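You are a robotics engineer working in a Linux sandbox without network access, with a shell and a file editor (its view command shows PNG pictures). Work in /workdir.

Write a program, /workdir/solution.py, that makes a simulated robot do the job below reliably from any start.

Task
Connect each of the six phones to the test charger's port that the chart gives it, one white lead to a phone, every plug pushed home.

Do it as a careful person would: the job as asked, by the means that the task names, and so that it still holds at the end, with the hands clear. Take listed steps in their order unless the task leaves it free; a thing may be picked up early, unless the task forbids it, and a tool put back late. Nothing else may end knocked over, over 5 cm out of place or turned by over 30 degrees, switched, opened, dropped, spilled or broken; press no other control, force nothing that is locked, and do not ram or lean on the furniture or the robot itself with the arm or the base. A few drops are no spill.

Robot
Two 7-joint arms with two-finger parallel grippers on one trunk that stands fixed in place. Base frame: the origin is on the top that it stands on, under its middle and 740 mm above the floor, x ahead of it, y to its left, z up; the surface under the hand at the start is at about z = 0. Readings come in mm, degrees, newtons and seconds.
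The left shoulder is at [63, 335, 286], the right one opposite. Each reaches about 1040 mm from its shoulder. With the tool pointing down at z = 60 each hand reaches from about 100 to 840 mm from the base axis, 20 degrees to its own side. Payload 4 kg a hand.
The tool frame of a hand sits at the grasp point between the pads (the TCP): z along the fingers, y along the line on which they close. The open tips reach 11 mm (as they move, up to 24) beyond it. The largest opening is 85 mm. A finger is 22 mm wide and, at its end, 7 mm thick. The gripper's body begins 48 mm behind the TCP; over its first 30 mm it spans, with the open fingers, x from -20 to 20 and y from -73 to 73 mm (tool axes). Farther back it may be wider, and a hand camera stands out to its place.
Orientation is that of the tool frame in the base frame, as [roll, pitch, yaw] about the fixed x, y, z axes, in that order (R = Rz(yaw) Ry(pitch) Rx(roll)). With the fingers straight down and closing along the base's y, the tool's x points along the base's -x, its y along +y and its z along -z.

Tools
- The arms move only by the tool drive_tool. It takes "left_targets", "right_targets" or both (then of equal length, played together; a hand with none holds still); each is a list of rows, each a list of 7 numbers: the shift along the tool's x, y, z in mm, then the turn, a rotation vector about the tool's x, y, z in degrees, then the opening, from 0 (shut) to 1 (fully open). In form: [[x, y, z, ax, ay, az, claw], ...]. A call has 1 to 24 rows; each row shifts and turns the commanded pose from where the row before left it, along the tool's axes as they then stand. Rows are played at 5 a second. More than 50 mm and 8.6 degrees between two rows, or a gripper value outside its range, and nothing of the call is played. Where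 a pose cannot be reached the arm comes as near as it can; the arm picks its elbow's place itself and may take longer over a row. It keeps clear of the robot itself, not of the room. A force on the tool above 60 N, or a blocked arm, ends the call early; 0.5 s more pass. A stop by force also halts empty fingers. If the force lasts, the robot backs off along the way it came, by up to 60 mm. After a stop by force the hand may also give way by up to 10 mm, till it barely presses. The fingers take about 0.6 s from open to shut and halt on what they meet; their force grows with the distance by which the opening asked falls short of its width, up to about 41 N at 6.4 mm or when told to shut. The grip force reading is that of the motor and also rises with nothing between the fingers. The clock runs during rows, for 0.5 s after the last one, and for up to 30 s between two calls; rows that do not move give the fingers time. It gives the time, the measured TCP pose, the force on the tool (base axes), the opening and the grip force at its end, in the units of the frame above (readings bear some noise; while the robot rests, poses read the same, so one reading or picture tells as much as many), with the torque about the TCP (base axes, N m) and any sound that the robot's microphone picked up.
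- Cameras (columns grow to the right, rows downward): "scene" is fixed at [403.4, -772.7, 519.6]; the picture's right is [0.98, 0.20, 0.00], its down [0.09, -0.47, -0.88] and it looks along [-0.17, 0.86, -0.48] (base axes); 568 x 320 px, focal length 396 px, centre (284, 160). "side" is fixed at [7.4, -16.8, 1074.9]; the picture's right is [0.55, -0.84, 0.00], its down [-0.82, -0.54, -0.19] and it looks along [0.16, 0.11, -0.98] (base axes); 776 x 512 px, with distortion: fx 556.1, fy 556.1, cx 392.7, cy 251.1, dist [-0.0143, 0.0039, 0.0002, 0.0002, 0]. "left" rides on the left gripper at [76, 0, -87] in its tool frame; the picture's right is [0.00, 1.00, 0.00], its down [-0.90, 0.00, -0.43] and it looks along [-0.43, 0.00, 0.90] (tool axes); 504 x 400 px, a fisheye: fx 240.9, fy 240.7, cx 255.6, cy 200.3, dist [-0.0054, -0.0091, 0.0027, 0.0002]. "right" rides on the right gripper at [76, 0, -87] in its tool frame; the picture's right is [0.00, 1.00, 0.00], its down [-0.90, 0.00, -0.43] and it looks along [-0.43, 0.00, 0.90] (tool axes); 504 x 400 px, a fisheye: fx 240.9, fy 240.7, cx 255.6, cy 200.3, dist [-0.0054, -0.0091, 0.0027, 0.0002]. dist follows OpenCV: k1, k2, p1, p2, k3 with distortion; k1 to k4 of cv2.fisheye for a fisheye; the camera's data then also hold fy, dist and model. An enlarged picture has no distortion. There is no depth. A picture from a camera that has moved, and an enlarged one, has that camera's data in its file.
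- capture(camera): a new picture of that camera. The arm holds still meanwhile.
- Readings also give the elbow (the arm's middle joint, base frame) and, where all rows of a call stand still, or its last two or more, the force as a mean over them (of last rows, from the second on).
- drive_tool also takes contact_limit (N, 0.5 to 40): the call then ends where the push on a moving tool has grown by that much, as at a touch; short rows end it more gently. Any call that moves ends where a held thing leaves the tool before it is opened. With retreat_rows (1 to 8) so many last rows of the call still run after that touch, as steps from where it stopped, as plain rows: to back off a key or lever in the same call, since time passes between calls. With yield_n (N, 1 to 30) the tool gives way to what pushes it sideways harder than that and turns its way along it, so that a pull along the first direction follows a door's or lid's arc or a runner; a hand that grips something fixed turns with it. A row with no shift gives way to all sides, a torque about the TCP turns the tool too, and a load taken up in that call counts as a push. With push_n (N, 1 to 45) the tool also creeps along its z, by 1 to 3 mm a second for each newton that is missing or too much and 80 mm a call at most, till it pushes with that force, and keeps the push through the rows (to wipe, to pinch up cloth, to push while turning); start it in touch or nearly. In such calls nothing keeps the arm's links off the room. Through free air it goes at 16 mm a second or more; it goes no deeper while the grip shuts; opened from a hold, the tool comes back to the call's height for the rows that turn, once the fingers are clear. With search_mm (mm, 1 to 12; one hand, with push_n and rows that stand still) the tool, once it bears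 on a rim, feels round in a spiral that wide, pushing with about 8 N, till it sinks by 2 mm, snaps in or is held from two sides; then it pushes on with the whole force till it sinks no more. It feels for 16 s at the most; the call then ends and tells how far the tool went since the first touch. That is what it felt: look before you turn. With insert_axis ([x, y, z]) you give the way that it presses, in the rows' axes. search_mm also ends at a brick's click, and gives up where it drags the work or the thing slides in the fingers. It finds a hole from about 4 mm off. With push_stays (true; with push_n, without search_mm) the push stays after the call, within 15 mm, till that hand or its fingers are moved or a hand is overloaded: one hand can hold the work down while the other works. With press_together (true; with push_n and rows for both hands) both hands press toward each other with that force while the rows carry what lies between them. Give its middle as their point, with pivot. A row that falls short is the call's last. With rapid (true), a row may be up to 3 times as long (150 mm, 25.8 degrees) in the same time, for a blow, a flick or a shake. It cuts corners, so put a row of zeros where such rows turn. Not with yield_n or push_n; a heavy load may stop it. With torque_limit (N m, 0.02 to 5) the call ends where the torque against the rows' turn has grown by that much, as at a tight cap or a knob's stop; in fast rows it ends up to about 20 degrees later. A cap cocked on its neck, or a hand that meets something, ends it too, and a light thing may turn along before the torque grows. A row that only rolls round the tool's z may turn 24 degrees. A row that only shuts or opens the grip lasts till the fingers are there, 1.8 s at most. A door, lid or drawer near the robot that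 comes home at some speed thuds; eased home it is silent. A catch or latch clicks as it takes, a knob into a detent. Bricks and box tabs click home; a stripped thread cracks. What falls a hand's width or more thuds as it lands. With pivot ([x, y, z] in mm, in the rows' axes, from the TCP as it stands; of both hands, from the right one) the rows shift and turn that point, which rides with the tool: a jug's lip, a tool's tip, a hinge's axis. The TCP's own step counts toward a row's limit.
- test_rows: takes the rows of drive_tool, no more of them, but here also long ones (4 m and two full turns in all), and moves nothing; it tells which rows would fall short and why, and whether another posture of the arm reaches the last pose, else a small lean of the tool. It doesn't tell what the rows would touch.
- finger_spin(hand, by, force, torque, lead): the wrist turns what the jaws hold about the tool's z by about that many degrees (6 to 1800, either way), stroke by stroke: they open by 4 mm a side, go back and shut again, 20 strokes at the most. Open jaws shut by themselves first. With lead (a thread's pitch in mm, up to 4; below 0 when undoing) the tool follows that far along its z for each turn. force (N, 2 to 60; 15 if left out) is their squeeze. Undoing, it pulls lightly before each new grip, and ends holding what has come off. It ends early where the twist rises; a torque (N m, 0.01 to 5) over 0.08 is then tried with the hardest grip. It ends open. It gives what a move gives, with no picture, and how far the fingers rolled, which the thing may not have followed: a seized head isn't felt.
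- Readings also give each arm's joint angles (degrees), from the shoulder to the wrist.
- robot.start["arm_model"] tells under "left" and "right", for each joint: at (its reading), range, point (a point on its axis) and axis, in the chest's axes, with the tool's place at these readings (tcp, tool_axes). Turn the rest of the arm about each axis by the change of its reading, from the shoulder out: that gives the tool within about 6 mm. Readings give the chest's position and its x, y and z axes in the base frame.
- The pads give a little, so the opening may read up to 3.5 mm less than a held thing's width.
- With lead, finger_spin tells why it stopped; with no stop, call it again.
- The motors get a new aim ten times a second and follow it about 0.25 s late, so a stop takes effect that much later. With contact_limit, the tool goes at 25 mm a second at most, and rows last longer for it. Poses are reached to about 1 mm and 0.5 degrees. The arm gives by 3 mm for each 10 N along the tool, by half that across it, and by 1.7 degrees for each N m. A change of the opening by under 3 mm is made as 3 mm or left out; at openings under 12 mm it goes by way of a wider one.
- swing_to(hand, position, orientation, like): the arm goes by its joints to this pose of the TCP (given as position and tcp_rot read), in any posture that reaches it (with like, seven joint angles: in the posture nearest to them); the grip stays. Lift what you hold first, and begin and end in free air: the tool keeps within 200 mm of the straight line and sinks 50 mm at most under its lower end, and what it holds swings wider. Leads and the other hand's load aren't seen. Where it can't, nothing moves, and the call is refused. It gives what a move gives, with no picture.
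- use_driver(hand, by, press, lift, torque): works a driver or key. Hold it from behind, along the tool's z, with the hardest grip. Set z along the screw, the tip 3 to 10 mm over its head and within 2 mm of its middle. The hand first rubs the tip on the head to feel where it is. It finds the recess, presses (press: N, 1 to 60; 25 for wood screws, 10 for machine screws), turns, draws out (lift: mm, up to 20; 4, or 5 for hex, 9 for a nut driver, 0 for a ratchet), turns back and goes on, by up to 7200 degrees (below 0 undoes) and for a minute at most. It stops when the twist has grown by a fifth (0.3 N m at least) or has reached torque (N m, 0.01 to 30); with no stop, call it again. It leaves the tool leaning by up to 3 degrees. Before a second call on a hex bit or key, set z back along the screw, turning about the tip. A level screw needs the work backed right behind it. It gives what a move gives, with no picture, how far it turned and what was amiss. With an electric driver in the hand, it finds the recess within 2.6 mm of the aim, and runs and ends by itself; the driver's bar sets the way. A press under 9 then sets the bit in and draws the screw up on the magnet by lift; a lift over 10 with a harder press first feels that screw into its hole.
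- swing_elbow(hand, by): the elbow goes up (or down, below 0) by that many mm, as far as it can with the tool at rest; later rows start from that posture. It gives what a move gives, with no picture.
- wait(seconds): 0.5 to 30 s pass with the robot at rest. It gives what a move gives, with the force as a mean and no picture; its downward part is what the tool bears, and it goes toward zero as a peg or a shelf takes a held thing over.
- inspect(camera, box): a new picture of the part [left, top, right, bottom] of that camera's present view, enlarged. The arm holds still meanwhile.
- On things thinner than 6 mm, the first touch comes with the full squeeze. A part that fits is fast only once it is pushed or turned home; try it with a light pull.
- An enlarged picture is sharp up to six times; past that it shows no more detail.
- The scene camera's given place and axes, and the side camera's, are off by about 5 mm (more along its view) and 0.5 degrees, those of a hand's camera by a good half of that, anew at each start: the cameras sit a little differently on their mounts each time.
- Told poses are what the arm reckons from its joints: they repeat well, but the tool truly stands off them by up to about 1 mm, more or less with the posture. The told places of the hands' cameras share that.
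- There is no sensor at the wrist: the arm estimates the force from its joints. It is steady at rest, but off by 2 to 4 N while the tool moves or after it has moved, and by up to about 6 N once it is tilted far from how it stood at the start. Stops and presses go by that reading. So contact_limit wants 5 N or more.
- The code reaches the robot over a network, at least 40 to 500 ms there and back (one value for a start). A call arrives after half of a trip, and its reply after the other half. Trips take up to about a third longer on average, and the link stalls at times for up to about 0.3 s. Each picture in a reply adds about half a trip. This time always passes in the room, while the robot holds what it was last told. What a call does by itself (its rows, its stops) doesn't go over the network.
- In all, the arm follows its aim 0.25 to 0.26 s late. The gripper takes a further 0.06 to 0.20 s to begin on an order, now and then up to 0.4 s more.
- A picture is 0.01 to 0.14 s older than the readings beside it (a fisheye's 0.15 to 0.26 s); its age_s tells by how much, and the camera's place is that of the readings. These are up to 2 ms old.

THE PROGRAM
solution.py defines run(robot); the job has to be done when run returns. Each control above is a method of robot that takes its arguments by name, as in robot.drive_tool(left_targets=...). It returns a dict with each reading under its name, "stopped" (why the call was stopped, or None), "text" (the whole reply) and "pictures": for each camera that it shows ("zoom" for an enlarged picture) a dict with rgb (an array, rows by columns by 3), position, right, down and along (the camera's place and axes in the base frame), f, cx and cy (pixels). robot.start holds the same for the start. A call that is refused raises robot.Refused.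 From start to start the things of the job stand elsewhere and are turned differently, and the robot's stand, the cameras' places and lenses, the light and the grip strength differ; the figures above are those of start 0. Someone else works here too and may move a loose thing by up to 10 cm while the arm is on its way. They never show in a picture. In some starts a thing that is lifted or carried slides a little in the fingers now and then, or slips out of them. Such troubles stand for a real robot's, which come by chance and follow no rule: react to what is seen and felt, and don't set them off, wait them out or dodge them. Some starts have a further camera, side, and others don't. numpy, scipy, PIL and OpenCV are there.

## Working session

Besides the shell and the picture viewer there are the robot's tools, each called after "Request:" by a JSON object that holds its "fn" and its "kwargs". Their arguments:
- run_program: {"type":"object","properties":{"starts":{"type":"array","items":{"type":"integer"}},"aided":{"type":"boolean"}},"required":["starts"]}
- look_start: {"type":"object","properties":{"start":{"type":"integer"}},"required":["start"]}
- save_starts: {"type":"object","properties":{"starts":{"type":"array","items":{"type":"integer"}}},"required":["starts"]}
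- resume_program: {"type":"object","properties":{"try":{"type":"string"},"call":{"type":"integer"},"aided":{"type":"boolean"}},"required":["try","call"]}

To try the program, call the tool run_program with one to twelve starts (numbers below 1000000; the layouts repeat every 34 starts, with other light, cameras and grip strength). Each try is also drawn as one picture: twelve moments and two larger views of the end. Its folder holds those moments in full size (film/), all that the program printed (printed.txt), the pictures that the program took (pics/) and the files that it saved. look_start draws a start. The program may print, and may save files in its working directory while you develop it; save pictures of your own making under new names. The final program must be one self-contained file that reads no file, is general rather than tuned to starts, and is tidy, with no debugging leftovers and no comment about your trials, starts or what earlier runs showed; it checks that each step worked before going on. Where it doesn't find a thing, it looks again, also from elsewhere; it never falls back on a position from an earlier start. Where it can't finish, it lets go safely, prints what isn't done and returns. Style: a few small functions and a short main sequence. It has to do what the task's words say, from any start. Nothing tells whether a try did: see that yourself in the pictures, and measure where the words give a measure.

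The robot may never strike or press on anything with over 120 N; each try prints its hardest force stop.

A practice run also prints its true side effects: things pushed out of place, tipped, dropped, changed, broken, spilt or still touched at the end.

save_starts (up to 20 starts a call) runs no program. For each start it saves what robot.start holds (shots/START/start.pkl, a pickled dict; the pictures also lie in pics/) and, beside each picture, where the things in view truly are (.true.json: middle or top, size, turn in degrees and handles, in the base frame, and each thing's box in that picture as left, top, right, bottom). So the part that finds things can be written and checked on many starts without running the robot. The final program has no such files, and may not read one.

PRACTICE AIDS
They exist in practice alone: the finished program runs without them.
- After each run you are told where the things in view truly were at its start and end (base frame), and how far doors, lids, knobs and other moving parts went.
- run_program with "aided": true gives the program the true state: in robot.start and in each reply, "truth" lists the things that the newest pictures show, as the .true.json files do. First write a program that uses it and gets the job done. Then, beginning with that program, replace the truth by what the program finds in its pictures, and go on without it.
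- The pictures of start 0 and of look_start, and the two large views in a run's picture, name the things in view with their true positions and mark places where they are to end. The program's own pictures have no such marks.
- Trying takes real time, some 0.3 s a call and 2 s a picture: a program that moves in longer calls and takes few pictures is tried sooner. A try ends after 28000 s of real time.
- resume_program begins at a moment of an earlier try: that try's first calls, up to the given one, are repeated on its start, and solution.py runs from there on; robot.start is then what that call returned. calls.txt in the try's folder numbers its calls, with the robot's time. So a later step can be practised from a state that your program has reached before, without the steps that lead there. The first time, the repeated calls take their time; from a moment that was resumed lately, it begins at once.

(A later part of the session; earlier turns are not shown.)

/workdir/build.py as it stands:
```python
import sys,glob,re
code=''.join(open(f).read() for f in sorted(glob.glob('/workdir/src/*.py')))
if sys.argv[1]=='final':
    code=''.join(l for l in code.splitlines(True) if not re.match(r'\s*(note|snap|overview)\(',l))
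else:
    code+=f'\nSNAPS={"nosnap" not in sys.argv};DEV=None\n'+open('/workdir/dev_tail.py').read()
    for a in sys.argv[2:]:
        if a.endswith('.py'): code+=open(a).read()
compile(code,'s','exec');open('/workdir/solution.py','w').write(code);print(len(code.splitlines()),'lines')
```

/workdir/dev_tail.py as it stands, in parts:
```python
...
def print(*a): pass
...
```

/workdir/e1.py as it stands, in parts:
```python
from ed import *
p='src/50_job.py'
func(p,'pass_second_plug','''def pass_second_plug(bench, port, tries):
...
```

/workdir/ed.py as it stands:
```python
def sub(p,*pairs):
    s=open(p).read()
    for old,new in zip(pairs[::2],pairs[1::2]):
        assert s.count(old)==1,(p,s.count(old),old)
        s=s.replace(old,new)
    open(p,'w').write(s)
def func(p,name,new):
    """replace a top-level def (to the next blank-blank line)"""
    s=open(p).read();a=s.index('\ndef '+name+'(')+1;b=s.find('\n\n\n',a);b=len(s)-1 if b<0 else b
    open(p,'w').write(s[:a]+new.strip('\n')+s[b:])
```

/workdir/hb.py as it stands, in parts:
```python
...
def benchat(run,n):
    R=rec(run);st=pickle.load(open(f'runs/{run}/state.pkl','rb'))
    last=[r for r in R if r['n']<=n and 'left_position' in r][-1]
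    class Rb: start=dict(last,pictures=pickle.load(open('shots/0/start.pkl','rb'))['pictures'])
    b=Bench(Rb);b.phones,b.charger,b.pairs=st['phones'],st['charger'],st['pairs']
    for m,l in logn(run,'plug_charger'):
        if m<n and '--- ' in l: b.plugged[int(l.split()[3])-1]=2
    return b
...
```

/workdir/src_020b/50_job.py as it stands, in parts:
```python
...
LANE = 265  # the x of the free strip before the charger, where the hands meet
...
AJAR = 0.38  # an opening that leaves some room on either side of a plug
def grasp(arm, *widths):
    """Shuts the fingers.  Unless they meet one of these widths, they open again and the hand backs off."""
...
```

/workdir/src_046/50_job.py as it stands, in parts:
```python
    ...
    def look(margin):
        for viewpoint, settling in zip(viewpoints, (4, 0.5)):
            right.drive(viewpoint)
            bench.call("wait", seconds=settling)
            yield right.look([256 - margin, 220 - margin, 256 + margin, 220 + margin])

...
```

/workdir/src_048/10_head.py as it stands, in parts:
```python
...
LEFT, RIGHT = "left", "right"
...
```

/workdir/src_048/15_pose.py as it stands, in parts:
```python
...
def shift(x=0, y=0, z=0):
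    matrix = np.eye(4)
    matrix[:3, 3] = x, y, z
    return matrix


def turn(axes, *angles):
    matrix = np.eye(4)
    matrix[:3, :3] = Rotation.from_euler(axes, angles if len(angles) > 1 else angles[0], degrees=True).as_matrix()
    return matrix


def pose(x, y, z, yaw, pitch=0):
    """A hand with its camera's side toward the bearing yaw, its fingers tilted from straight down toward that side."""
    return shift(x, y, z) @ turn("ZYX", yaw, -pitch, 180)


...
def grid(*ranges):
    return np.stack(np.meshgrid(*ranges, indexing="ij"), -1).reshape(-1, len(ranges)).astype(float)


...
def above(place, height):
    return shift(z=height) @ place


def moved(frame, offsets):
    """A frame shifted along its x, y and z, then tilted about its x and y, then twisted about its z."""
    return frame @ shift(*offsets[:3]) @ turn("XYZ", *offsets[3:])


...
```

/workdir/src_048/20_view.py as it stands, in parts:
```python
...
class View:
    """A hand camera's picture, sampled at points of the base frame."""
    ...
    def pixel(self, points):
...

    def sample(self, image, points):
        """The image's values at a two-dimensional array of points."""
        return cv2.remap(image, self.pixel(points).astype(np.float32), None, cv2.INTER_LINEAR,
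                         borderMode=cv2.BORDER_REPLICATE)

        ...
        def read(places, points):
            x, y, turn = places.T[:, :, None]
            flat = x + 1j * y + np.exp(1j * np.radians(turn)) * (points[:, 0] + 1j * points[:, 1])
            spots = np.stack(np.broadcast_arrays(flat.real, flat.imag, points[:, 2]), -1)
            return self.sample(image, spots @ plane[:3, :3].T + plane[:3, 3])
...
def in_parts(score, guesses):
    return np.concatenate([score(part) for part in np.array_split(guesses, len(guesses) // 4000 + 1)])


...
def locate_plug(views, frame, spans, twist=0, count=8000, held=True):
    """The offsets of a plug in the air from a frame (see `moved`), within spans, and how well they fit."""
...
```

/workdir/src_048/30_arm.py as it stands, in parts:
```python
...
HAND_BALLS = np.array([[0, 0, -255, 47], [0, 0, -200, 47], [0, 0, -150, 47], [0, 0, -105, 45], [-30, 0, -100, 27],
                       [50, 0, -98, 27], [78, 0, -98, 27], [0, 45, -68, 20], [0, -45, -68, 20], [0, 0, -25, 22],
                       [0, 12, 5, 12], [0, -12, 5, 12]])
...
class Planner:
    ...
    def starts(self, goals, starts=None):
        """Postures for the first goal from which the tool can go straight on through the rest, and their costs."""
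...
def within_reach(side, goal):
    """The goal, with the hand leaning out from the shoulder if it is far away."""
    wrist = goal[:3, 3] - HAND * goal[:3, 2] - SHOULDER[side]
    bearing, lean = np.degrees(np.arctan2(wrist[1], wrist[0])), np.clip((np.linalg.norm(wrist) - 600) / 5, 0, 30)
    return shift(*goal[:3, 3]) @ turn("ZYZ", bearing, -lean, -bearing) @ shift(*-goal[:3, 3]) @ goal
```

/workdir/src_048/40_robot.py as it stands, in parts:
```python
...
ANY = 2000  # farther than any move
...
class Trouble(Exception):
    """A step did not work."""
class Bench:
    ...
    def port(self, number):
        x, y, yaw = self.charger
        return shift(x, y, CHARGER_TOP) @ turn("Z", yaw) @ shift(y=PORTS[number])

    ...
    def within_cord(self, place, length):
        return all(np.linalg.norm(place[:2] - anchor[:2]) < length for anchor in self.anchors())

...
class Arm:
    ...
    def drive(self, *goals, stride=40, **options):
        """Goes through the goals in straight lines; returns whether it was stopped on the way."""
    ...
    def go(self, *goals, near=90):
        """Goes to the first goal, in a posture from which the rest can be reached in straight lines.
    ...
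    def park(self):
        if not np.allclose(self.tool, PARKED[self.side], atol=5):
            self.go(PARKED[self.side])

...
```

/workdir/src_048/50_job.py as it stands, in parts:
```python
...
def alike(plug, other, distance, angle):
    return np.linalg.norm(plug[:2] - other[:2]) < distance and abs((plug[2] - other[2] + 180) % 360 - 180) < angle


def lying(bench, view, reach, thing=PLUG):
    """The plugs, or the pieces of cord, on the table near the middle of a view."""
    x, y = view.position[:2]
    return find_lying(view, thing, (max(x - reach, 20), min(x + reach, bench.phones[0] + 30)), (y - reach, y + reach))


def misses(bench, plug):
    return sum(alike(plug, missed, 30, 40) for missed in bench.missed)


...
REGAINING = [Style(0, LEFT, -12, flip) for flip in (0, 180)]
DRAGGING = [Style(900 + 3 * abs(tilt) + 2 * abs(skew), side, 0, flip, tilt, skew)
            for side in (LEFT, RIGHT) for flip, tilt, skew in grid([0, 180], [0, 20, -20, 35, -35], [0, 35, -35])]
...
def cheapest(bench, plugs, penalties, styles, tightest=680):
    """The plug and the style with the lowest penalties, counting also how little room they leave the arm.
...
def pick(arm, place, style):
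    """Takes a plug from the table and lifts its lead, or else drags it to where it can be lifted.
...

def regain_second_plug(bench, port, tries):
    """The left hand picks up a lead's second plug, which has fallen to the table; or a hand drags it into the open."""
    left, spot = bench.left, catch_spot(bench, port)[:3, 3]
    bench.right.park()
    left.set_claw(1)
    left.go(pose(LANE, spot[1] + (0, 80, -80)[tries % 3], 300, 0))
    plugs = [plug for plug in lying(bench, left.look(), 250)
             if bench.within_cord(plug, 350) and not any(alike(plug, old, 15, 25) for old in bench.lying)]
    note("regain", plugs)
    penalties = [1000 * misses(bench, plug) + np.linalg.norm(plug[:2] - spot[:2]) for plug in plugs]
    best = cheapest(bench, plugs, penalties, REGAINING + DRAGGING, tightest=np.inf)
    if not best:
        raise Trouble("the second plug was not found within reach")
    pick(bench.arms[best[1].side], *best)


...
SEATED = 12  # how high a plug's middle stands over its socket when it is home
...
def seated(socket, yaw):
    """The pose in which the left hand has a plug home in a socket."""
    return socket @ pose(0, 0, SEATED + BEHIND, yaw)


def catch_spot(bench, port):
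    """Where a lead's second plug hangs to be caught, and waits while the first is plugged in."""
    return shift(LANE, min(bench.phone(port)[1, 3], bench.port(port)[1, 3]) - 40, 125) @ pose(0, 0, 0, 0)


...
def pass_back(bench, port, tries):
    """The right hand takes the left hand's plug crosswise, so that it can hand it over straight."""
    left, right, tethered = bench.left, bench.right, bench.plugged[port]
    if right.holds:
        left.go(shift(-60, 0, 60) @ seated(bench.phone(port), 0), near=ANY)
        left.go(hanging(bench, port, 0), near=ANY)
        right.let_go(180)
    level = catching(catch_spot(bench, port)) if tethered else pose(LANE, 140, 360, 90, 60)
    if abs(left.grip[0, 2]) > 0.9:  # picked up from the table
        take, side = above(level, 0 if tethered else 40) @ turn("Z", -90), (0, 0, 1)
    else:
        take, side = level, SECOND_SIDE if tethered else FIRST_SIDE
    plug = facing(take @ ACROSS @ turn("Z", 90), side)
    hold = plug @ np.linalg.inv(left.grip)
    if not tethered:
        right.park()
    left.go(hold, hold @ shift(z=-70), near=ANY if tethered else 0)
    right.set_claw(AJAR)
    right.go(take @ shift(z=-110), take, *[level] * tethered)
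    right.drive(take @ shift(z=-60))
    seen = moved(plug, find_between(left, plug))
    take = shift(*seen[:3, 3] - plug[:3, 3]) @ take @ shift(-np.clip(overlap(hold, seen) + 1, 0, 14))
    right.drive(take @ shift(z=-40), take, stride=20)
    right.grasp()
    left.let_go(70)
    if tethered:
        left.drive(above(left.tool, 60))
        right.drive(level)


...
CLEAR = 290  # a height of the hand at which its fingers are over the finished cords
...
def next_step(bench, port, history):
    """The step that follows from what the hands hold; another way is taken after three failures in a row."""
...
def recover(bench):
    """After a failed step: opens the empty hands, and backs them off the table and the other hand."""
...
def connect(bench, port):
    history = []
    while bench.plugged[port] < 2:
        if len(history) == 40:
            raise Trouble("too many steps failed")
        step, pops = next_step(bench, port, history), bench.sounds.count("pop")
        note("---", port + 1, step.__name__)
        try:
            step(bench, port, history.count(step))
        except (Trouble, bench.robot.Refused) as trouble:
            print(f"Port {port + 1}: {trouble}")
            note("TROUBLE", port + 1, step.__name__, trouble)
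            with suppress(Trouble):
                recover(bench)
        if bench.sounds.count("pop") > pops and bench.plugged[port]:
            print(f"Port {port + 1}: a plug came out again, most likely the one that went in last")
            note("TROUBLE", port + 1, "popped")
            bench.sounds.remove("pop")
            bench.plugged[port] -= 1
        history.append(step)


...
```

View /workdir/v/m.png

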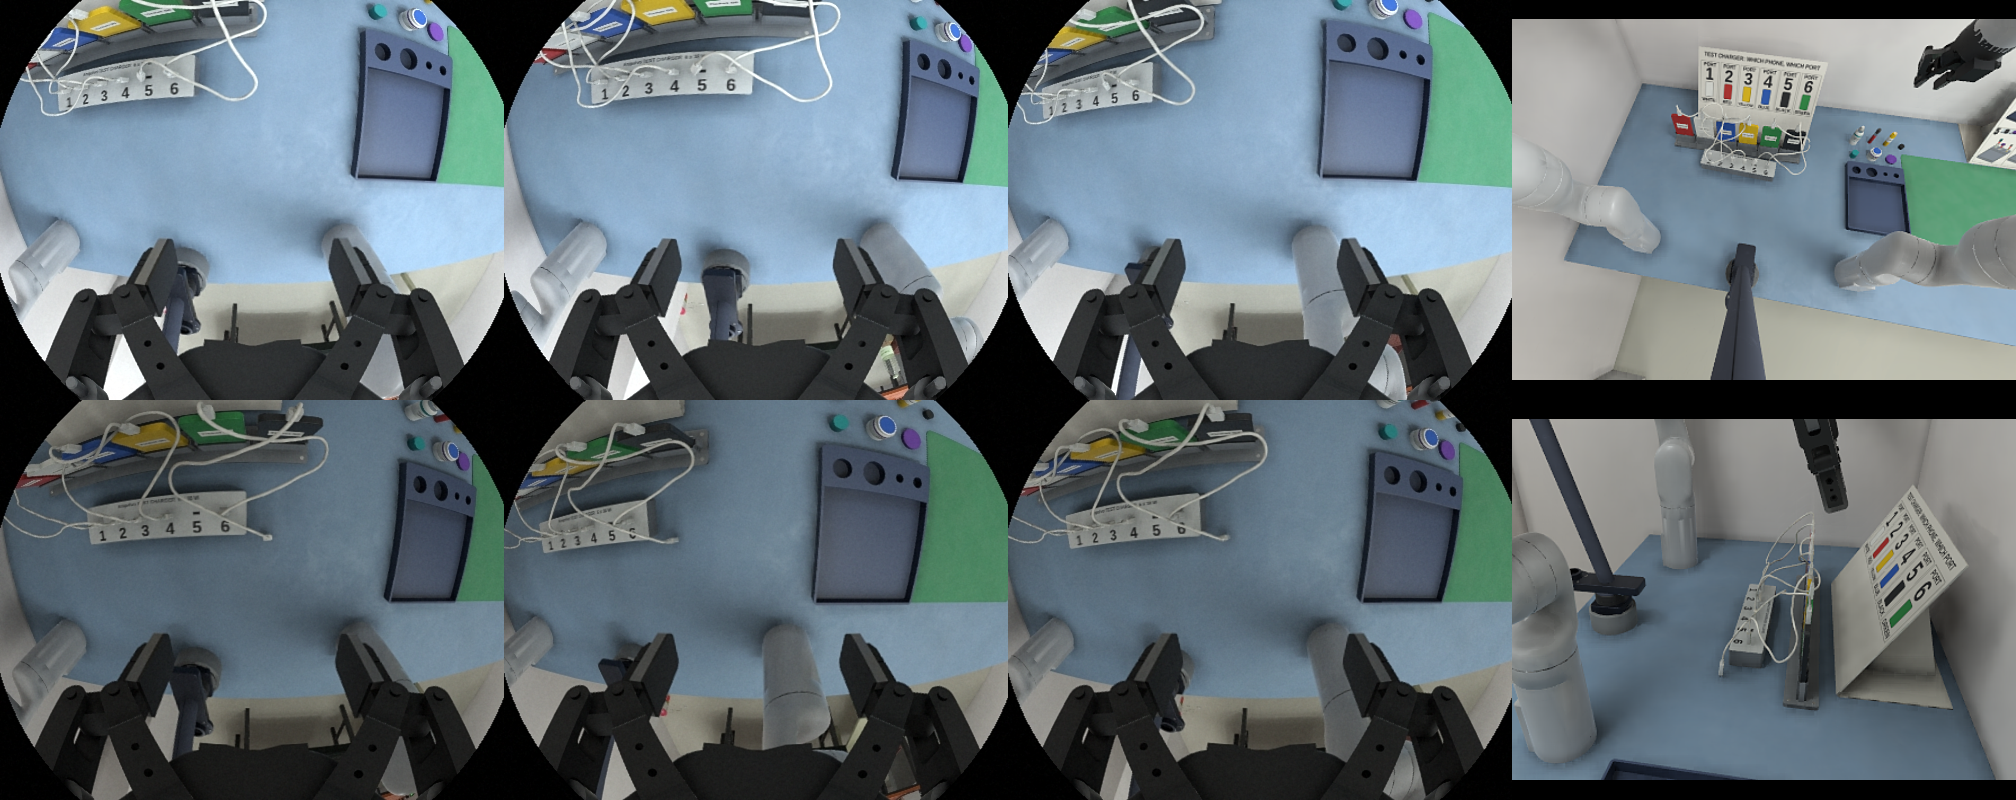

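```bash
cd /workdir && sed -n 139,265p src/20_view.py; cat dev_tail.py | head -70; python3 - <<'E'
import re
for s,a in((214,0),(221,0)):
    L=[l.strip() for l in open(f'/workdir/runs/049_start{s}/calls.txt')]
    i=max(k for k,l in enumerate(L) if 'inspect' in l);print(s,' | '.join(L[i-6:i+22]))
E
```

```text
def pattern(first, last, half_width, enough):
    """Points round a white thing that lies on the table along x, the brightness expected at them, and the least fit."""
    points = grid(np.arange(first, last + 1, 2), np.arange(-11, 12, 2), [0])
    shape = np.clip((half_width(points[:, 0]) - abs(points[:, 1])) / 2 + 0.5, 0, 1)
    return Pattern(points, unit(shape - shape.mean()), enough)


PLUG = pattern(-31, 27, lambda x: np.select([x > end for end in (19, 12, -12, -19)], [-1, 4.33, 6.5, 2.7], 1.75), 0.77)
CORD = pattern(-15, 15, lambda x: 1.75, 0.6)


def fit_lying(view, thing, *search):
    """The place near a guess (see `best_fit`) of a plug or a piece of cord on the table, and how well it fits."""
    read = view.reader(view.white, shift(z=4))

    def score(places):
        seen = read(places, thing.points)
        return seen @ thing.shape / np.sqrt(seen.var(1) * len(thing.shape) + 0.3)

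    return best_fit(score, *search)


def find_lying(view, thing, *ranges):
    """Plugs or pieces of cord on the table within ranges of x and y, as rows of x, y and turn; the clearest first."""
    xs, ys = (np.arange(low, high, 2) for low, high in ranges)
    image = view.reader(view.white, shift(z=4))(grid(xs, [0], [0]), grid([0], ys, [0]))
    blobs = cv2.GaussianBlur(image, (0, 0), 2) - cv2.GaussianBlur(image, (0, 0), 6)
    peaks = np.flatnonzero((blobs == cv2.dilate(blobs, np.ones((13, 13)))) & (blobs > 0.06))
    spots = grid(xs, ys, [90])[peaks[np.argsort(-blobs.flat[peaks])][:36]]
    fits, found = [fit_lying(view, thing, spot, [8, 8, 180 if thing is PLUG else 85], [3, 3, 15]) for spot in spots], []
    for place, fit in sorted(fits, key=lambda best: -best[1]):
        if fit > thing.enough and all(np.linalg.norm(place[:2] - other[:2]) > 10 for other in found):
            found.append(place)
    return found


def find_socket(view, socket, span):
    """The pose of the socket near a guess, and how well it fits: a dark slot in a lighter rim."""
    read = view.reader(cv2.GaussianBlur(view.grey, (0, 0), 1), socket)
    length, ends = np.linspace(-3.6, 3.6, 5), [-0.7, 0.7]

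    def score(places):
        level = lambda across, along: read(places, grid(across, along, [0])).mean(1)
        sides = [level([sign * 2.05], length) - level([sign * 1.2], length) for sign in (-1, 1)]
        sides += [level(ends, [sign * 5.0]) - level(ends, [sign * 4.1]) for sign in (-1, 1)]
        return np.mean(sides, 0) + np.min(sides, 0)

    (x, y, _), fit = best_fit(score, [0, 0, 0], [span, span, 0], [4 * span, 4 * span, 0])
    return socket @ shift(x, y), fit


def plug_edges(eyes):
    """For eyes in a plug's frame: points on its edges, the way out across each, and how many of their faces show."""
    across = unit(np.cross(eyes, [0, 0, 1]))[:, None] * [[1], [-1]]
    lines = [np.sign(across) * [2.2, 4.7, 0] + 1.8 * across + [0, 0, z] for z in range(-11, 12, 3)]
    lines += [radius * across + [0, 0, z] for z, radius in ((-16, 2.6), (-18.5, 2.3), (-22, 1.75))]
    points, outs, faces = [*lines], [across] * len(lines), [np.ones((len(eyes), 2 * len(lines)))]
    rim = np.vstack([grid([-4, 4], [-4, -1.5, 1.5, 4], [0]), grid([-1.5, 1.5], [-6.5, 6.5], [0]),
                     grid([-3.5, 3.5], [-6, 6], [0])])
    sides = unit(np.sign(rim) * (abs(rim) > [3, 5, 0]))
    for end in np.array([[0, 0, -1], [0, 0, 1]]):
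        rays = eyes[:, None] - rim - 12 * end
        out = unit(np.cross(rays, np.cross(sides, end)))
        points.append(eyes[:, None] - rays)
        outs.append(out * np.sign((out * (sides + end)).sum(2, keepdims=True)))
        faces.append(1 * (rays @ end > 0) + ((rays * sides).sum(2) > 0))
    return np.hstack(points), np.hstack(outs), np.hstack(faces)


def plug_fit(view, places, axes, step):
    """How well a picture shows a plug's edges, give or take a step, for many poses of it."""
    points, outs, faces = plug_edges(((view.position - places)[:, None] @ axes)[:, 0])
    inner, outer = (view.sample(view.soft, places[:, None] + (points + side * outs) @ axes.swapaxes(1, 2))
                    for side in (-step, step))
    whiter = np.tanh((inner - outer) @ [11, 1, -9]) * (faces == 1)
    strength = np.tanh(5 * np.linalg.norm(inner - outer, axis=2)) * (faces > 0)
    return (whiter.sum(1) / (faces == 1).sum(1) + strength.sum(1) / (faces > 0).sum(1)) / 2


def locate_plug(views, frame, spans, twist=0, count=8000, held=True):
    """The offsets of a plug in the air from a frame (see `moved`), within spans, and how well they fit."""
    def score(offsets):
        places = offsets[:, :3] @ frame[:3, :3].T + frame[:3, 3]
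        axes = frame[:3, :3] @ Rotation.from_euler("XYZ", offsets[:, 3:], degrees=True).as_matrix()
        slip = abs(offsets) @ [0, 0, 0.02, 0, 0.004, 0]  # a held plug has most likely stayed as it was taken
        return np.mean([plug_fit(view, places, axes, step) for view in views], 0) - held * slip

    random, middle = np.random.default_rng(0), np.array([0, 0, 0, 0, 0, twist])
    guesses = random.uniform(middle - spans, middle + spans, (count, 6))
    for step, kept in zip(np.geomspace(2.5, 0.35, 12), np.geomspace(200, 10, 12).astype(int)):
        fits = in_parts(score, guesses)
        best = np.argsort(-fits)[:kept]
        first, second, third = guesses[random.choice(best, (3, 1000))]
        stray = random.normal(size=(1000, 6)) * step * [0.4, 0.4, 0.4, 1.5, 1.5, 3]
        stray += (second - third) * random.uniform(0, 0.7, (1000, 1)) ** 2
        guesses = np.vstack([guesses[best], np.clip(first + stray, middle - spans, middle + spans)])
    return guesses[0], fits.max()


def run_up(view, plug, ahead):
    """The way from a grip on a lying plug to where the table ahead of it is bare enough for the fingers to land."""
    runs, read = np.arange(0, 54 - ahead, 12), view.reader(view.white, shift(z=4))
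    soles = [grid(np.arange(-12, 13, 2) + ahead + run, [-18, -15, -12, 12, 15, 18], [0]) for run in runs]
    seen = np.array([read(plug[None, :3], sole)[0] for sole in soles])
    clutter = np.percentile(abs(seen - np.median(seen)), 92, axis=1)
    return turn("Z", plug[2])[:3, 0] * runs[np.argmin(clutter + runs / 150)]


def find_held(view, tool, guess):
    """The pose in the tool of a plug that is held from behind, as deep as a guess; by the edges of its body and tip."""
    read, depth = view.reader(view.soft, tool @ turn("X", 90)), guess[2, 3]

    def score(guesses):
        places = np.c_[guesses[:, 0], np.full(len(guesses), depth), guesses[:, 1]]

        def edge(out, along, across):
            inner, outer = (read(places, grid([out + side], [along], [-across, across])) for side in (-0.3, 0.3))
            return contrast(inner, outer, 0.3)

        flaws = np.sort([edge(4, along, 3) for along in np.arange(-9, 10)], 0)[-2:].sum(0)
        tip = edge(1.2, 18.2, 3) - edge(1.2, 18.2, 5.2)
        body = edge(4, 11.7, 3) + edge(4, 11.3, 5.2) + 2 * edge(4, -11.7, 3)
        return tip + body - flaws - ((guesses[:, 0] - guess[0, 3]) / 20) ** 2 - (guesses[:, 1] / 40) ** 2

    (x, lean), _ = best_fit(score, [0, 0], [9, 20], [45, 20])
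    note("held", depth, x, -lean, _)
    return shift(x, 0, depth) @ turn("Y", -lean)


# ---- dev only
import traceback, pickle, time, os
np.set_printoptions(precision=1, suppress=True, linewidth=200)
LOG = open('log.txt', 'w', buffering=1); CLOCK = [0, 0]; T0 = time.time(); REC = []
def fmt(a):
    if isinstance(a, (float, np.floating)): return f'{a:.2f}'
    if isinstance(a, np.ndarray): return '[' + ' '.join(f'{v:.1f}' if abs(v) > 1.5 else f'{v:.2f}' for v in a.ravel()) + ']'
    if isinstance(a, (list, tuple)): return '(' + ' '.join(map(fmt, a)) + ')'
    return str(a)
def note(*a): LOG.write(f'{CLOCK[1]:3d} {CLOCK[0]:5.0f} ' + ' '.join(map(fmt, a)) + '\n')
def print(*a): pass
def snap(arm):
    if SNAPS: arm.look([206, 180, 306, 280])
def overview(bench):
    if SNAPS and 'side' in bench.robot.start['pictures']: bench.robot.capture(camera='side')
class Proxy:
    def __init__(s, r): s.r = r; s.start = r.start; s.Refused = r.Refused
    def __getattr__(s, name):
        def f(**k):
            CLOCK[1] += 1
            try: r = getattr(s.r, name)(**k)
            except s.Refused as e:
                note('  REFUSED', name, str(e)[:60], *([np.array(REC[-1][k['hand']+'_joint angles']) if REC and 'left_position' in REC[-1] else '', np.array(k['like']), np.array(k['position'])] if 'like' in k else [])); CLOCK[1] -= 1; raise
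            CLOCK[0] = r.get('clock', CLOCK[0])
            REC.append(dict(n=CLOCK[1], name=name, args=k, real=time.time() - T0, **{a: b for a, b in r.items() if a not in ('pictures', 'arm_model')}))
            heard = [l for l in r['text'].split('\n') if 'heard' in l]
            if r['stopped'] and not ('contact_limit' in k or 'push_n' in k) or heard: note('  !', name, r['stopped'] if 'push_n' not in k else '', *heard)
            if name == 'swing_to':
                d = abs(np.array(r[k['hand'] + '_joint angles']) - k['like']).max()
                if d > 30: note('  swing off like', d, np.array(k['like']), np.array(r[k['hand'] + '_joint angles']))
            if CLOCK[1] % 10 == 0: pickle.dump(REC, open('rec.pkl', 'wb'))
            return r
        return f
def save_state(bench, tag):
    pickle.dump(dict(phones=bench.phones, charger=bench.charger, pairs=bench.pairs, mounts=(bench.left.mount, bench.right.mount)), open('state.pkl', 'wb'))
def resumed(robot, path, claws=(0, 0)):
    st = pickle.load(open(path, 'rb'))
    robot.start = dict(robot.start, pictures=pickle.load(open('/workdir/shots/0/start.pkl', 'rb'))['pictures'])
    b = Bench(robot); b.phones, b.charger, b.pairs = st['phones'], st['charger'], st['pairs']
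    b.left.mount, b.right.mount = st['mounts']; b.left.claw, b.right.claw = claws
    return b
_run = run
def run(robot):
    p = Proxy(robot)
    try: (DEV or _run)(p)
    except Exception: note(traceback.format_exc(limit=-4))
    note('END real', time.time() - T0); pickle.dump(REC, open('rec.pkl', 'wb'))
214 606 1483.2 s drive_tool | 607 1484.5 s drive_tool | 608 1486.2 s drive_tool | 609 1487.8 s drive_tool | 610 1487.9 s capture | 611 1490.5 s drive_tool | 612 1490.7 s inspect | 613 1491.7 s drive_tool | 614 1493.4 s wait | 615 1494.8 s drive_tool | 616 1502.1 s swing_to | 617 1504.5 s swing_to | 618 1506.0 s drive_tool | 619 1512.1 s swing_to | 620 1519.0 s swing_to | 621 1519.1 s capture | 622 1526.1 s wait | 623 1527.5 s drive_tool | 624 1529.0 s drive_tool | 625 1530.2 s drive_tool | 626 1530.3 s capture | 627 1537.2 s wait | 628 1538.9 s drive_tool | 629 1540.5 s drive_tool | 630 1543.7 s swing_to | 631 1543.9 s capture | 632 1550.2 s wait | 633 1551.8 s drive_tool
221 582 1372.7 s drive_tool | 583 1373.6 s drive_tool | 584 1378.4 s drive_tool | 585 1384.6 s swing_to | 586 1389.0 s swing_to | 587 1389.1 s inspect | 588 1389.3 s inspect | 589 1391.3 s drive_tool | 590 1392.9 s drive_tool | 591 1394.2 s drive_tool | 592 1395.4 s drive_tool | 593 1397.0 s drive_tool | 594 1398.3 s drive_tool | 595 1399.9 s wait | 596 1401.3 s drive_tool | 597 1406.3 s swing_to | 598 1410.9 s swing_to | 599 1412.5 s drive_tool | 600 1418.5 s swing_to | 601 1424.2 s swing_to | 602 1424.4 s capture | 603 1431.4 s wait | 604 1433.0 s drive_tool | 605 1434.4 s drive_tool | 606 1435.6 s drive_tool | 607 1435.8 s capture | 608 1442.6 s wait | 609 1444.0 s drive_tool
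```

```bash
cd /workdir && cat > e2.py <<'E'
from ed import *
p='src/20_view.py'
sub(p,'''def find_socket(view, socket, span):''','''def find_lumps(views, *ranges):
    """Places within ranges of x, y and z where all views show something white that is thicker than a cord."""
    def wider(view, pixels):
        return cv2.morphologyEx(view.white, cv2.MORPH_OPEN, cv2.getStructuringElement(cv2.MORPH_ELLIPSE, (pixels,) * 2))

    points = grid(*(np.arange(low, high, 3) for low, high in ranges))
    images = [cv2.GaussianBlur(np.maximum(wider(view, 5) - wider(view, 19), 0), (0, 0), 1.5) for view in views]
    scores = in_parts(lambda part: np.min([view.sample(image, part[None])[0] for view, image in zip(views, images)], 0),
                      points)
    found = []
    while len(found) < 12 and scores.max() > 0.02:
        found.append(points[scores.argmax()])
        note("lump", found[-1], scores.max())
        scores[np.linalg.norm(points - found[-1], axis=1) < 25] = 0
    return found


def find_socket(view, socket, span):''')
E
python3 e2.py; cat > q7.py <<'E'
import glob,json,time
exec(''.join(open(f).read() for f in sorted(glob.glob('/workdir/src/*.py'))))
from PIL import Image
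def note(*a): print(*a)
def load(f):
    j=json.load(open(f[:-3]+'json'));j['rgb']=np.array(Image.open(f).convert('RGB'))
    c=np.eye(4);c[:3]=np.column_stack([j[k] for k in('right','down','along','position')]);return View(j,c)
for s,ph,y,t in((214,467,-145,(383,18,55)),(221,417,-195,(269,-139,19))):
    V=[load(f) for f in sorted(glob.glob(f'runs/049_start{s}/pics/*_left.png'))[-3:]];t0=time.time()
    print(s,t);find_lumps(V,(120,ph-25),(y-150,y+250),(8,150));print(time.time()-t0)
E
python3 q7.py
```

```text
214 (383, 18, 55)
lump [441.  11. 119.] 0.82974917
lump [432.   5. 143.] 0.71015894
lump [441.  35. 110.] 0.52072227
lump [ 441. -109.  143.] 0.5175152
lump [438. -34. 149.] 0.39517418
lump [351.  68.  35.] 0.36663395
lump [351.  56.  59.] 0.34768465
lump [351.  47.  86.] 0.32551423
lump [351.  77.  11.] 0.3178203
lump [441.  92. 137.] 0.30671537
lump [348.   5.  80.] 0.29844287
lump [441.  65. 149.] 0.29526606
0.6868419647216797
221 (269, -139, 19)
lump [ 273. -135.   14.] 0.313253
lump [306.  21. 143.] 0.28631312
lump [294.  48.  62.] 0.27670294
lump [285.  12.  38.] 0.27387992
lump [ 291. -105.   56.] 0.27203768
lump [291.  -3.  74.] 0.27162153
lump [282.  21.  14.] 0.26881742
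lump [288. -30.  53.] 0.26789373
lump [297. -45. 110.] 0.2644826
lump [ 297. -108.   86.] 0.2601859
lump [ 276. -138.   41.] 0.2548301
lump [303.  54. 116.] 0.25180113
0.6010875701904297
```

```bash
cd /workdir && cat > e3.py <<'E'
from ed import *
p='src/20_view.py'
func(p,'find_lumps','''def find_lumps(views, *ranges):
    """Places within ranges of x, y and z where all views show something white that is thicker than a cord."""
    def lumpy(view):
        def treat(image, how, size):
            return cv2.morphologyEx(image, how, cv2.getStructuringElement(cv2.MORPH_ELLIPSE, (size, size)))

        ground = treat(treat(view.white, cv2.MORPH_CLOSE, 9), cv2.MORPH_OPEN, 19)
        return cv2.GaussianBlur(np.maximum(treat(view.white, cv2.MORPH_OPEN, 4) - ground, 0), (0, 0), 1.5)

    points, images, found = grid(*(np.arange(low, high, 3) for low, high in ranges)), list(map(lumpy, views)), []
    scores = in_parts(lambda part: np.min([view.sample(image, part[None])[0] for view, image in zip(views, images)], 0),
                      points)
    while len(found) < 12 and scores.max() > 0.02:
        found.append(points[scores.argmax()])
        note("lump", found[-1], scores.max())
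        scores[np.linalg.norm(points - found[-1], axis=1) < 25] = 0
    return found
''')
sub(p,'''    def sample(self, image, points):''','''    def around(self, point):
        """A box round a point, of the size that can be enlarged most."""
        middle = np.clip(self.pixel(point), 42, np.array(self.grey.shape[::-1]) - 42).astype(int)
        return [*(middle - 42).tolist(), *(middle + 42).tolist()]

    def sample(self, image, points):''')
p='src/50_job.py'
func(p,'regain_second_plug','''def sight_standing(bench, port):
    """The pose of a fallen second plug that its cord keeps from lying flat; from looks at three places."""
    left, y, views = bench.left, catch_spot(bench, port)[1, 3] + 40, []
    spots = [within_reach(LEFT, pose(LANE - back, y + side, CLEAR, 0, back / 4))
             for back, side in ((0, 130), (60, 0), (0, -130))]
    for spot in spots:
        left.go(spot, near=ANY)
        views.append(left.look())
    known = [[*plug[:2], 4] for plug in bench.lying] + [above(bench.port(other), SEATED)[:3, 3] for other in range(6)]
    lumps = find_lumps(views, (100, bench.phones[0] - 25), (y - 220, y + 180), (6, 110))
    places = [lump for lump in lumps if cdist([lump], known).min() > 20][:3] + [known[port - 6]]
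    close = []
    for spot, view in zip(spots[::-1], views[::-1]):
        left.go(spot, near=ANY)
        close.append([left.look(view.around(place)) for place in places])
    for place, views in zip(places, zip(*close)):
        offsets, fit = locate_plug(views, pose(*place, 0), (15, 15, 15, 100, 100, 90), count=300000, held=False)
        note("standing", place, offsets, moved(pose(*place, 0), offsets)[:3, 2:].T, fit)
        if fit > 0.55:
            return moved(pose(*place, 0), offsets)
    raise Trouble("the second plug was not found")


def take_standing(arm, plug):
    """Takes a plug by its rear, crosswise or slanting from behind, whichever way it stands."""
    ways = []
    for face, twist, slant, flip in grid(range(0, 360, 90), range(-30, 31, 15), [90, 70, 50], [0, 180]):
        frame = plug @ turn("Z", face + twist)
        grip = frame @ shift(z=-11) @ turn("YZ", -slant, flip) @ shift(z=-17)
        sunk = max(0.5 - (grid([-11, 11], [-20, 20], [24], [1]) @ grip[2]).min(), 0)
        room = (HAND_BALLS[:-3, :3] @ grip[2, :3] + grip[2, 3] - HAND_BALLS[:-3, 3]).min()
        if sunk < 5 and room > 10 and grip[2, 2] < -0.4:
            cost = 3 * abs(twist) + 2 * (90 - slant) + 30 * sunk + 200 * grip[2, 2]
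            ways.append((cost, frame, above(grip, sunk)))
    planner, best, lowest = arm.planner(), None, np.inf
    for cost, frame, grip in sorted(ways, key=lambda way: way[0]):
        path = [above(grip, 100) @ shift(z=-70), grip @ shift(z=-70), grip, above(grip, 100)]
        cost += min(planner.starts(path)[1], default=np.inf) if cost < lowest else 0
        if cost < lowest:
            best, lowest = (frame, path), cost
    if not best:
        raise Trouble("the second plug is out of reach")
    frame, (over, before, grip, lifted) = best
    note("take standing", len(ways), lowest, grip[:3, [0, 2, 3]].T)
    arm.set_claw(AJAR)
    arm.go(over, before, grip, lifted)
    arm.drive(before, grip, stride=10, contact_limit=8, may_stop=True)
    arm.grasp()
    arm.grip = np.linalg.solve(arm.tool, frame)
    arm.drive(lifted, stride=20)


def regain_second_plug(bench, port, tries):
    """The left hand picks up a lead's second plug, which has fallen; or a hand drags it into the open."""
    left, spot = bench.left, catch_spot(bench, port)[:3, 3]
    bench.right.park()
    left.set_claw(1)
    left.go(pose(LANE, spot[1] + (0, 80, -80)[tries % 3], 300, 0))
    plugs = [plug for plug in lying(bench, left.look(), 250) if misses(bench, plug) < 2
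             and bench.within_cord(plug, 350) and not any(alike(plug, old, 15, 25) for old in bench.lying)]
    note("regain", plugs)
    penalties = [1000 * misses(bench, plug) + np.linalg.norm(plug[:2] - spot[:2]) for plug in plugs]
    best = cheapest(bench, plugs, penalties, REGAINING + DRAGGING, tightest=np.inf)
    if not best:
        return take_standing(left, sight_standing(bench, port))
    pick(bench.arms[best[1].side], *best)
''')
sub(p,'abs(left.grip[0, 2]) > 0.9:','abs(left.grip[0, 2]) > 0.7:')
sub(p,'if len(history) == 40:','if len(history) == 40 or history[-8:] == [regain_second_plug] * 8:')
E
python3 e3.py; cat > x7.py <<'E'

_connect = connect
def connect(bench, port):
    """With the true state at hand: lets the second plug fall once, to practise getting it back."""
    if 'truth' not in bench.robot.start: return _connect(bench, port)
    if sum(bench.plugged) >= 2 * NPORTS: raise Trouble('enough')
    mode = (int(abs(bench.robot.start['left_position'][0]) * 10) + port) % 4
    history, dropped = [], False
    while bench.plugged[port] < 2:
        if history.count(regain_second_plug) >= NTRIES and next_step(bench, port, history) is regain_second_plug or len(history) > 14: raise Trouble('too many')
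        step = next_step(bench, port, history)
        if not dropped and step is (pass_second_plug if mode == 0 else plug_charger):
            dropped = True
            if mode >= 2: bench.left.drive(shift(-25 * (3 - mode)) @ above(seated(bench.port(port), 180), 50))
            note('DROP', mode); (bench.right if mode == 0 else bench.left).set_claw(AJAR); recover(bench); continue
        note('---', port + 1, step.__name__)
        try: step(bench, port, history.count(step))
        except (Trouble, bench.robot.Refused) as trouble:
            note('TROUBLE', port + 1, step.__name__, trouble)
            with suppress(Trouble): recover(bench)
        history.append(step)
NPORTS, NTRIES = 1, 2
E
python3 q7.py; python3 build.py dev nosnap x7.py; cat > q8.py <<'E'
exec(open('hb.py').read())
import time
b=benchat('047_start204',330);print(b.plugged)
def note(*a): print(*a)
class A:
    planner=lambda s:b.left.planner(alone=True)
    def set_claw(s,c): raise StopIteration
for P in (pose(269,-139,19,20),pose(260,-20,12,0,60),pose(230,0,8,170,75),pose(332,-40,55,30,25),pose(380,-140,19,0)):
    t=time.time()
    try: take_standing(A(),P)
    except StopIteration: pass
    except Trouble as e: print(e)
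    print(time.time()-t)
E
python3 q8.py
```

```text
214 (383, 18, 55)
lump [441.  11. 107.] 0.4634238
lump [441. -13. 140.] 0.30160663
lump [438. -73. 146.] 0.29529375
lump [ 441. -112.  143.] 0.25095063
lump [441.  77. 137.] 0.22606382
lump [435. -37. 149.] 0.20086516
lump [429.  11. 134.] 0.18588734
lump [441.  38.  98.] 0.18155077
lump [ 390. -121.  146.] 0.16772068
lump [342. -49.  35.] 0.16720681
lump [342. -40.  11.] 0.14777127
lump [ 369. -136.  125.] 0.12642121
0.9176874160766602
221 (269, -139, 19)
lump [ 273. -138.   23.] 0.26606297
lump [ 285. -105.   35.] 0.2244861
lump [ 342. -129.   92.] 0.19754589
lump [ 279. -141.   50.] 0.17707342
lump [279. -96.  11.] 0.16716555
lump [ 336. -114.   56.] 0.15228005
lump [ 354. -156.   95.] 0.14912914
lump [351. -27. 113.] 0.13994424
lump [ 291. -117.   74.] 0.13672122
lump [ 369. -180.   92.] 0.13563606
lump [ 342. -105.   32.] 0.1348328
lump [ 294. -132.  110.] 0.13342804
0.4959981441497803
1533 lines
[2, 2, 2, 0, 0, 0]
take standing 40 63.7521326406242 [[   0.6     0.22    0.77]
 [   0.72    0.26   -0.64]
 [ 256.76 -143.45   40.93]]
1.1652023792266846
take standing 34 236.53587211400614 [[ -0.94   0.32  -0.1 ]
 [  0.22   0.38  -0.9 ]
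 [246.65 -26.51  32.73]]
2.301334857940674
take standing 14 61.46901751409288 [[ -0.95   0.17  -0.26]
 [  0.25  -0.04  -0.97]
 [236.13  -1.08  27.27]]
1.3118219375610352
take standing 54 779.498407656814 [[ -0.56  -0.69   0.46]
 [ -0.09  -0.5   -0.86]
 [329.57 -33.88  79.64]]
1.2110850811004639
take standing 40 125.79565506633114 [[   0.64    0.      0.77]
 [   0.77    0.     -0.64]
 [ 366.98 -140.     40.93]]
1.1990654468536377
```

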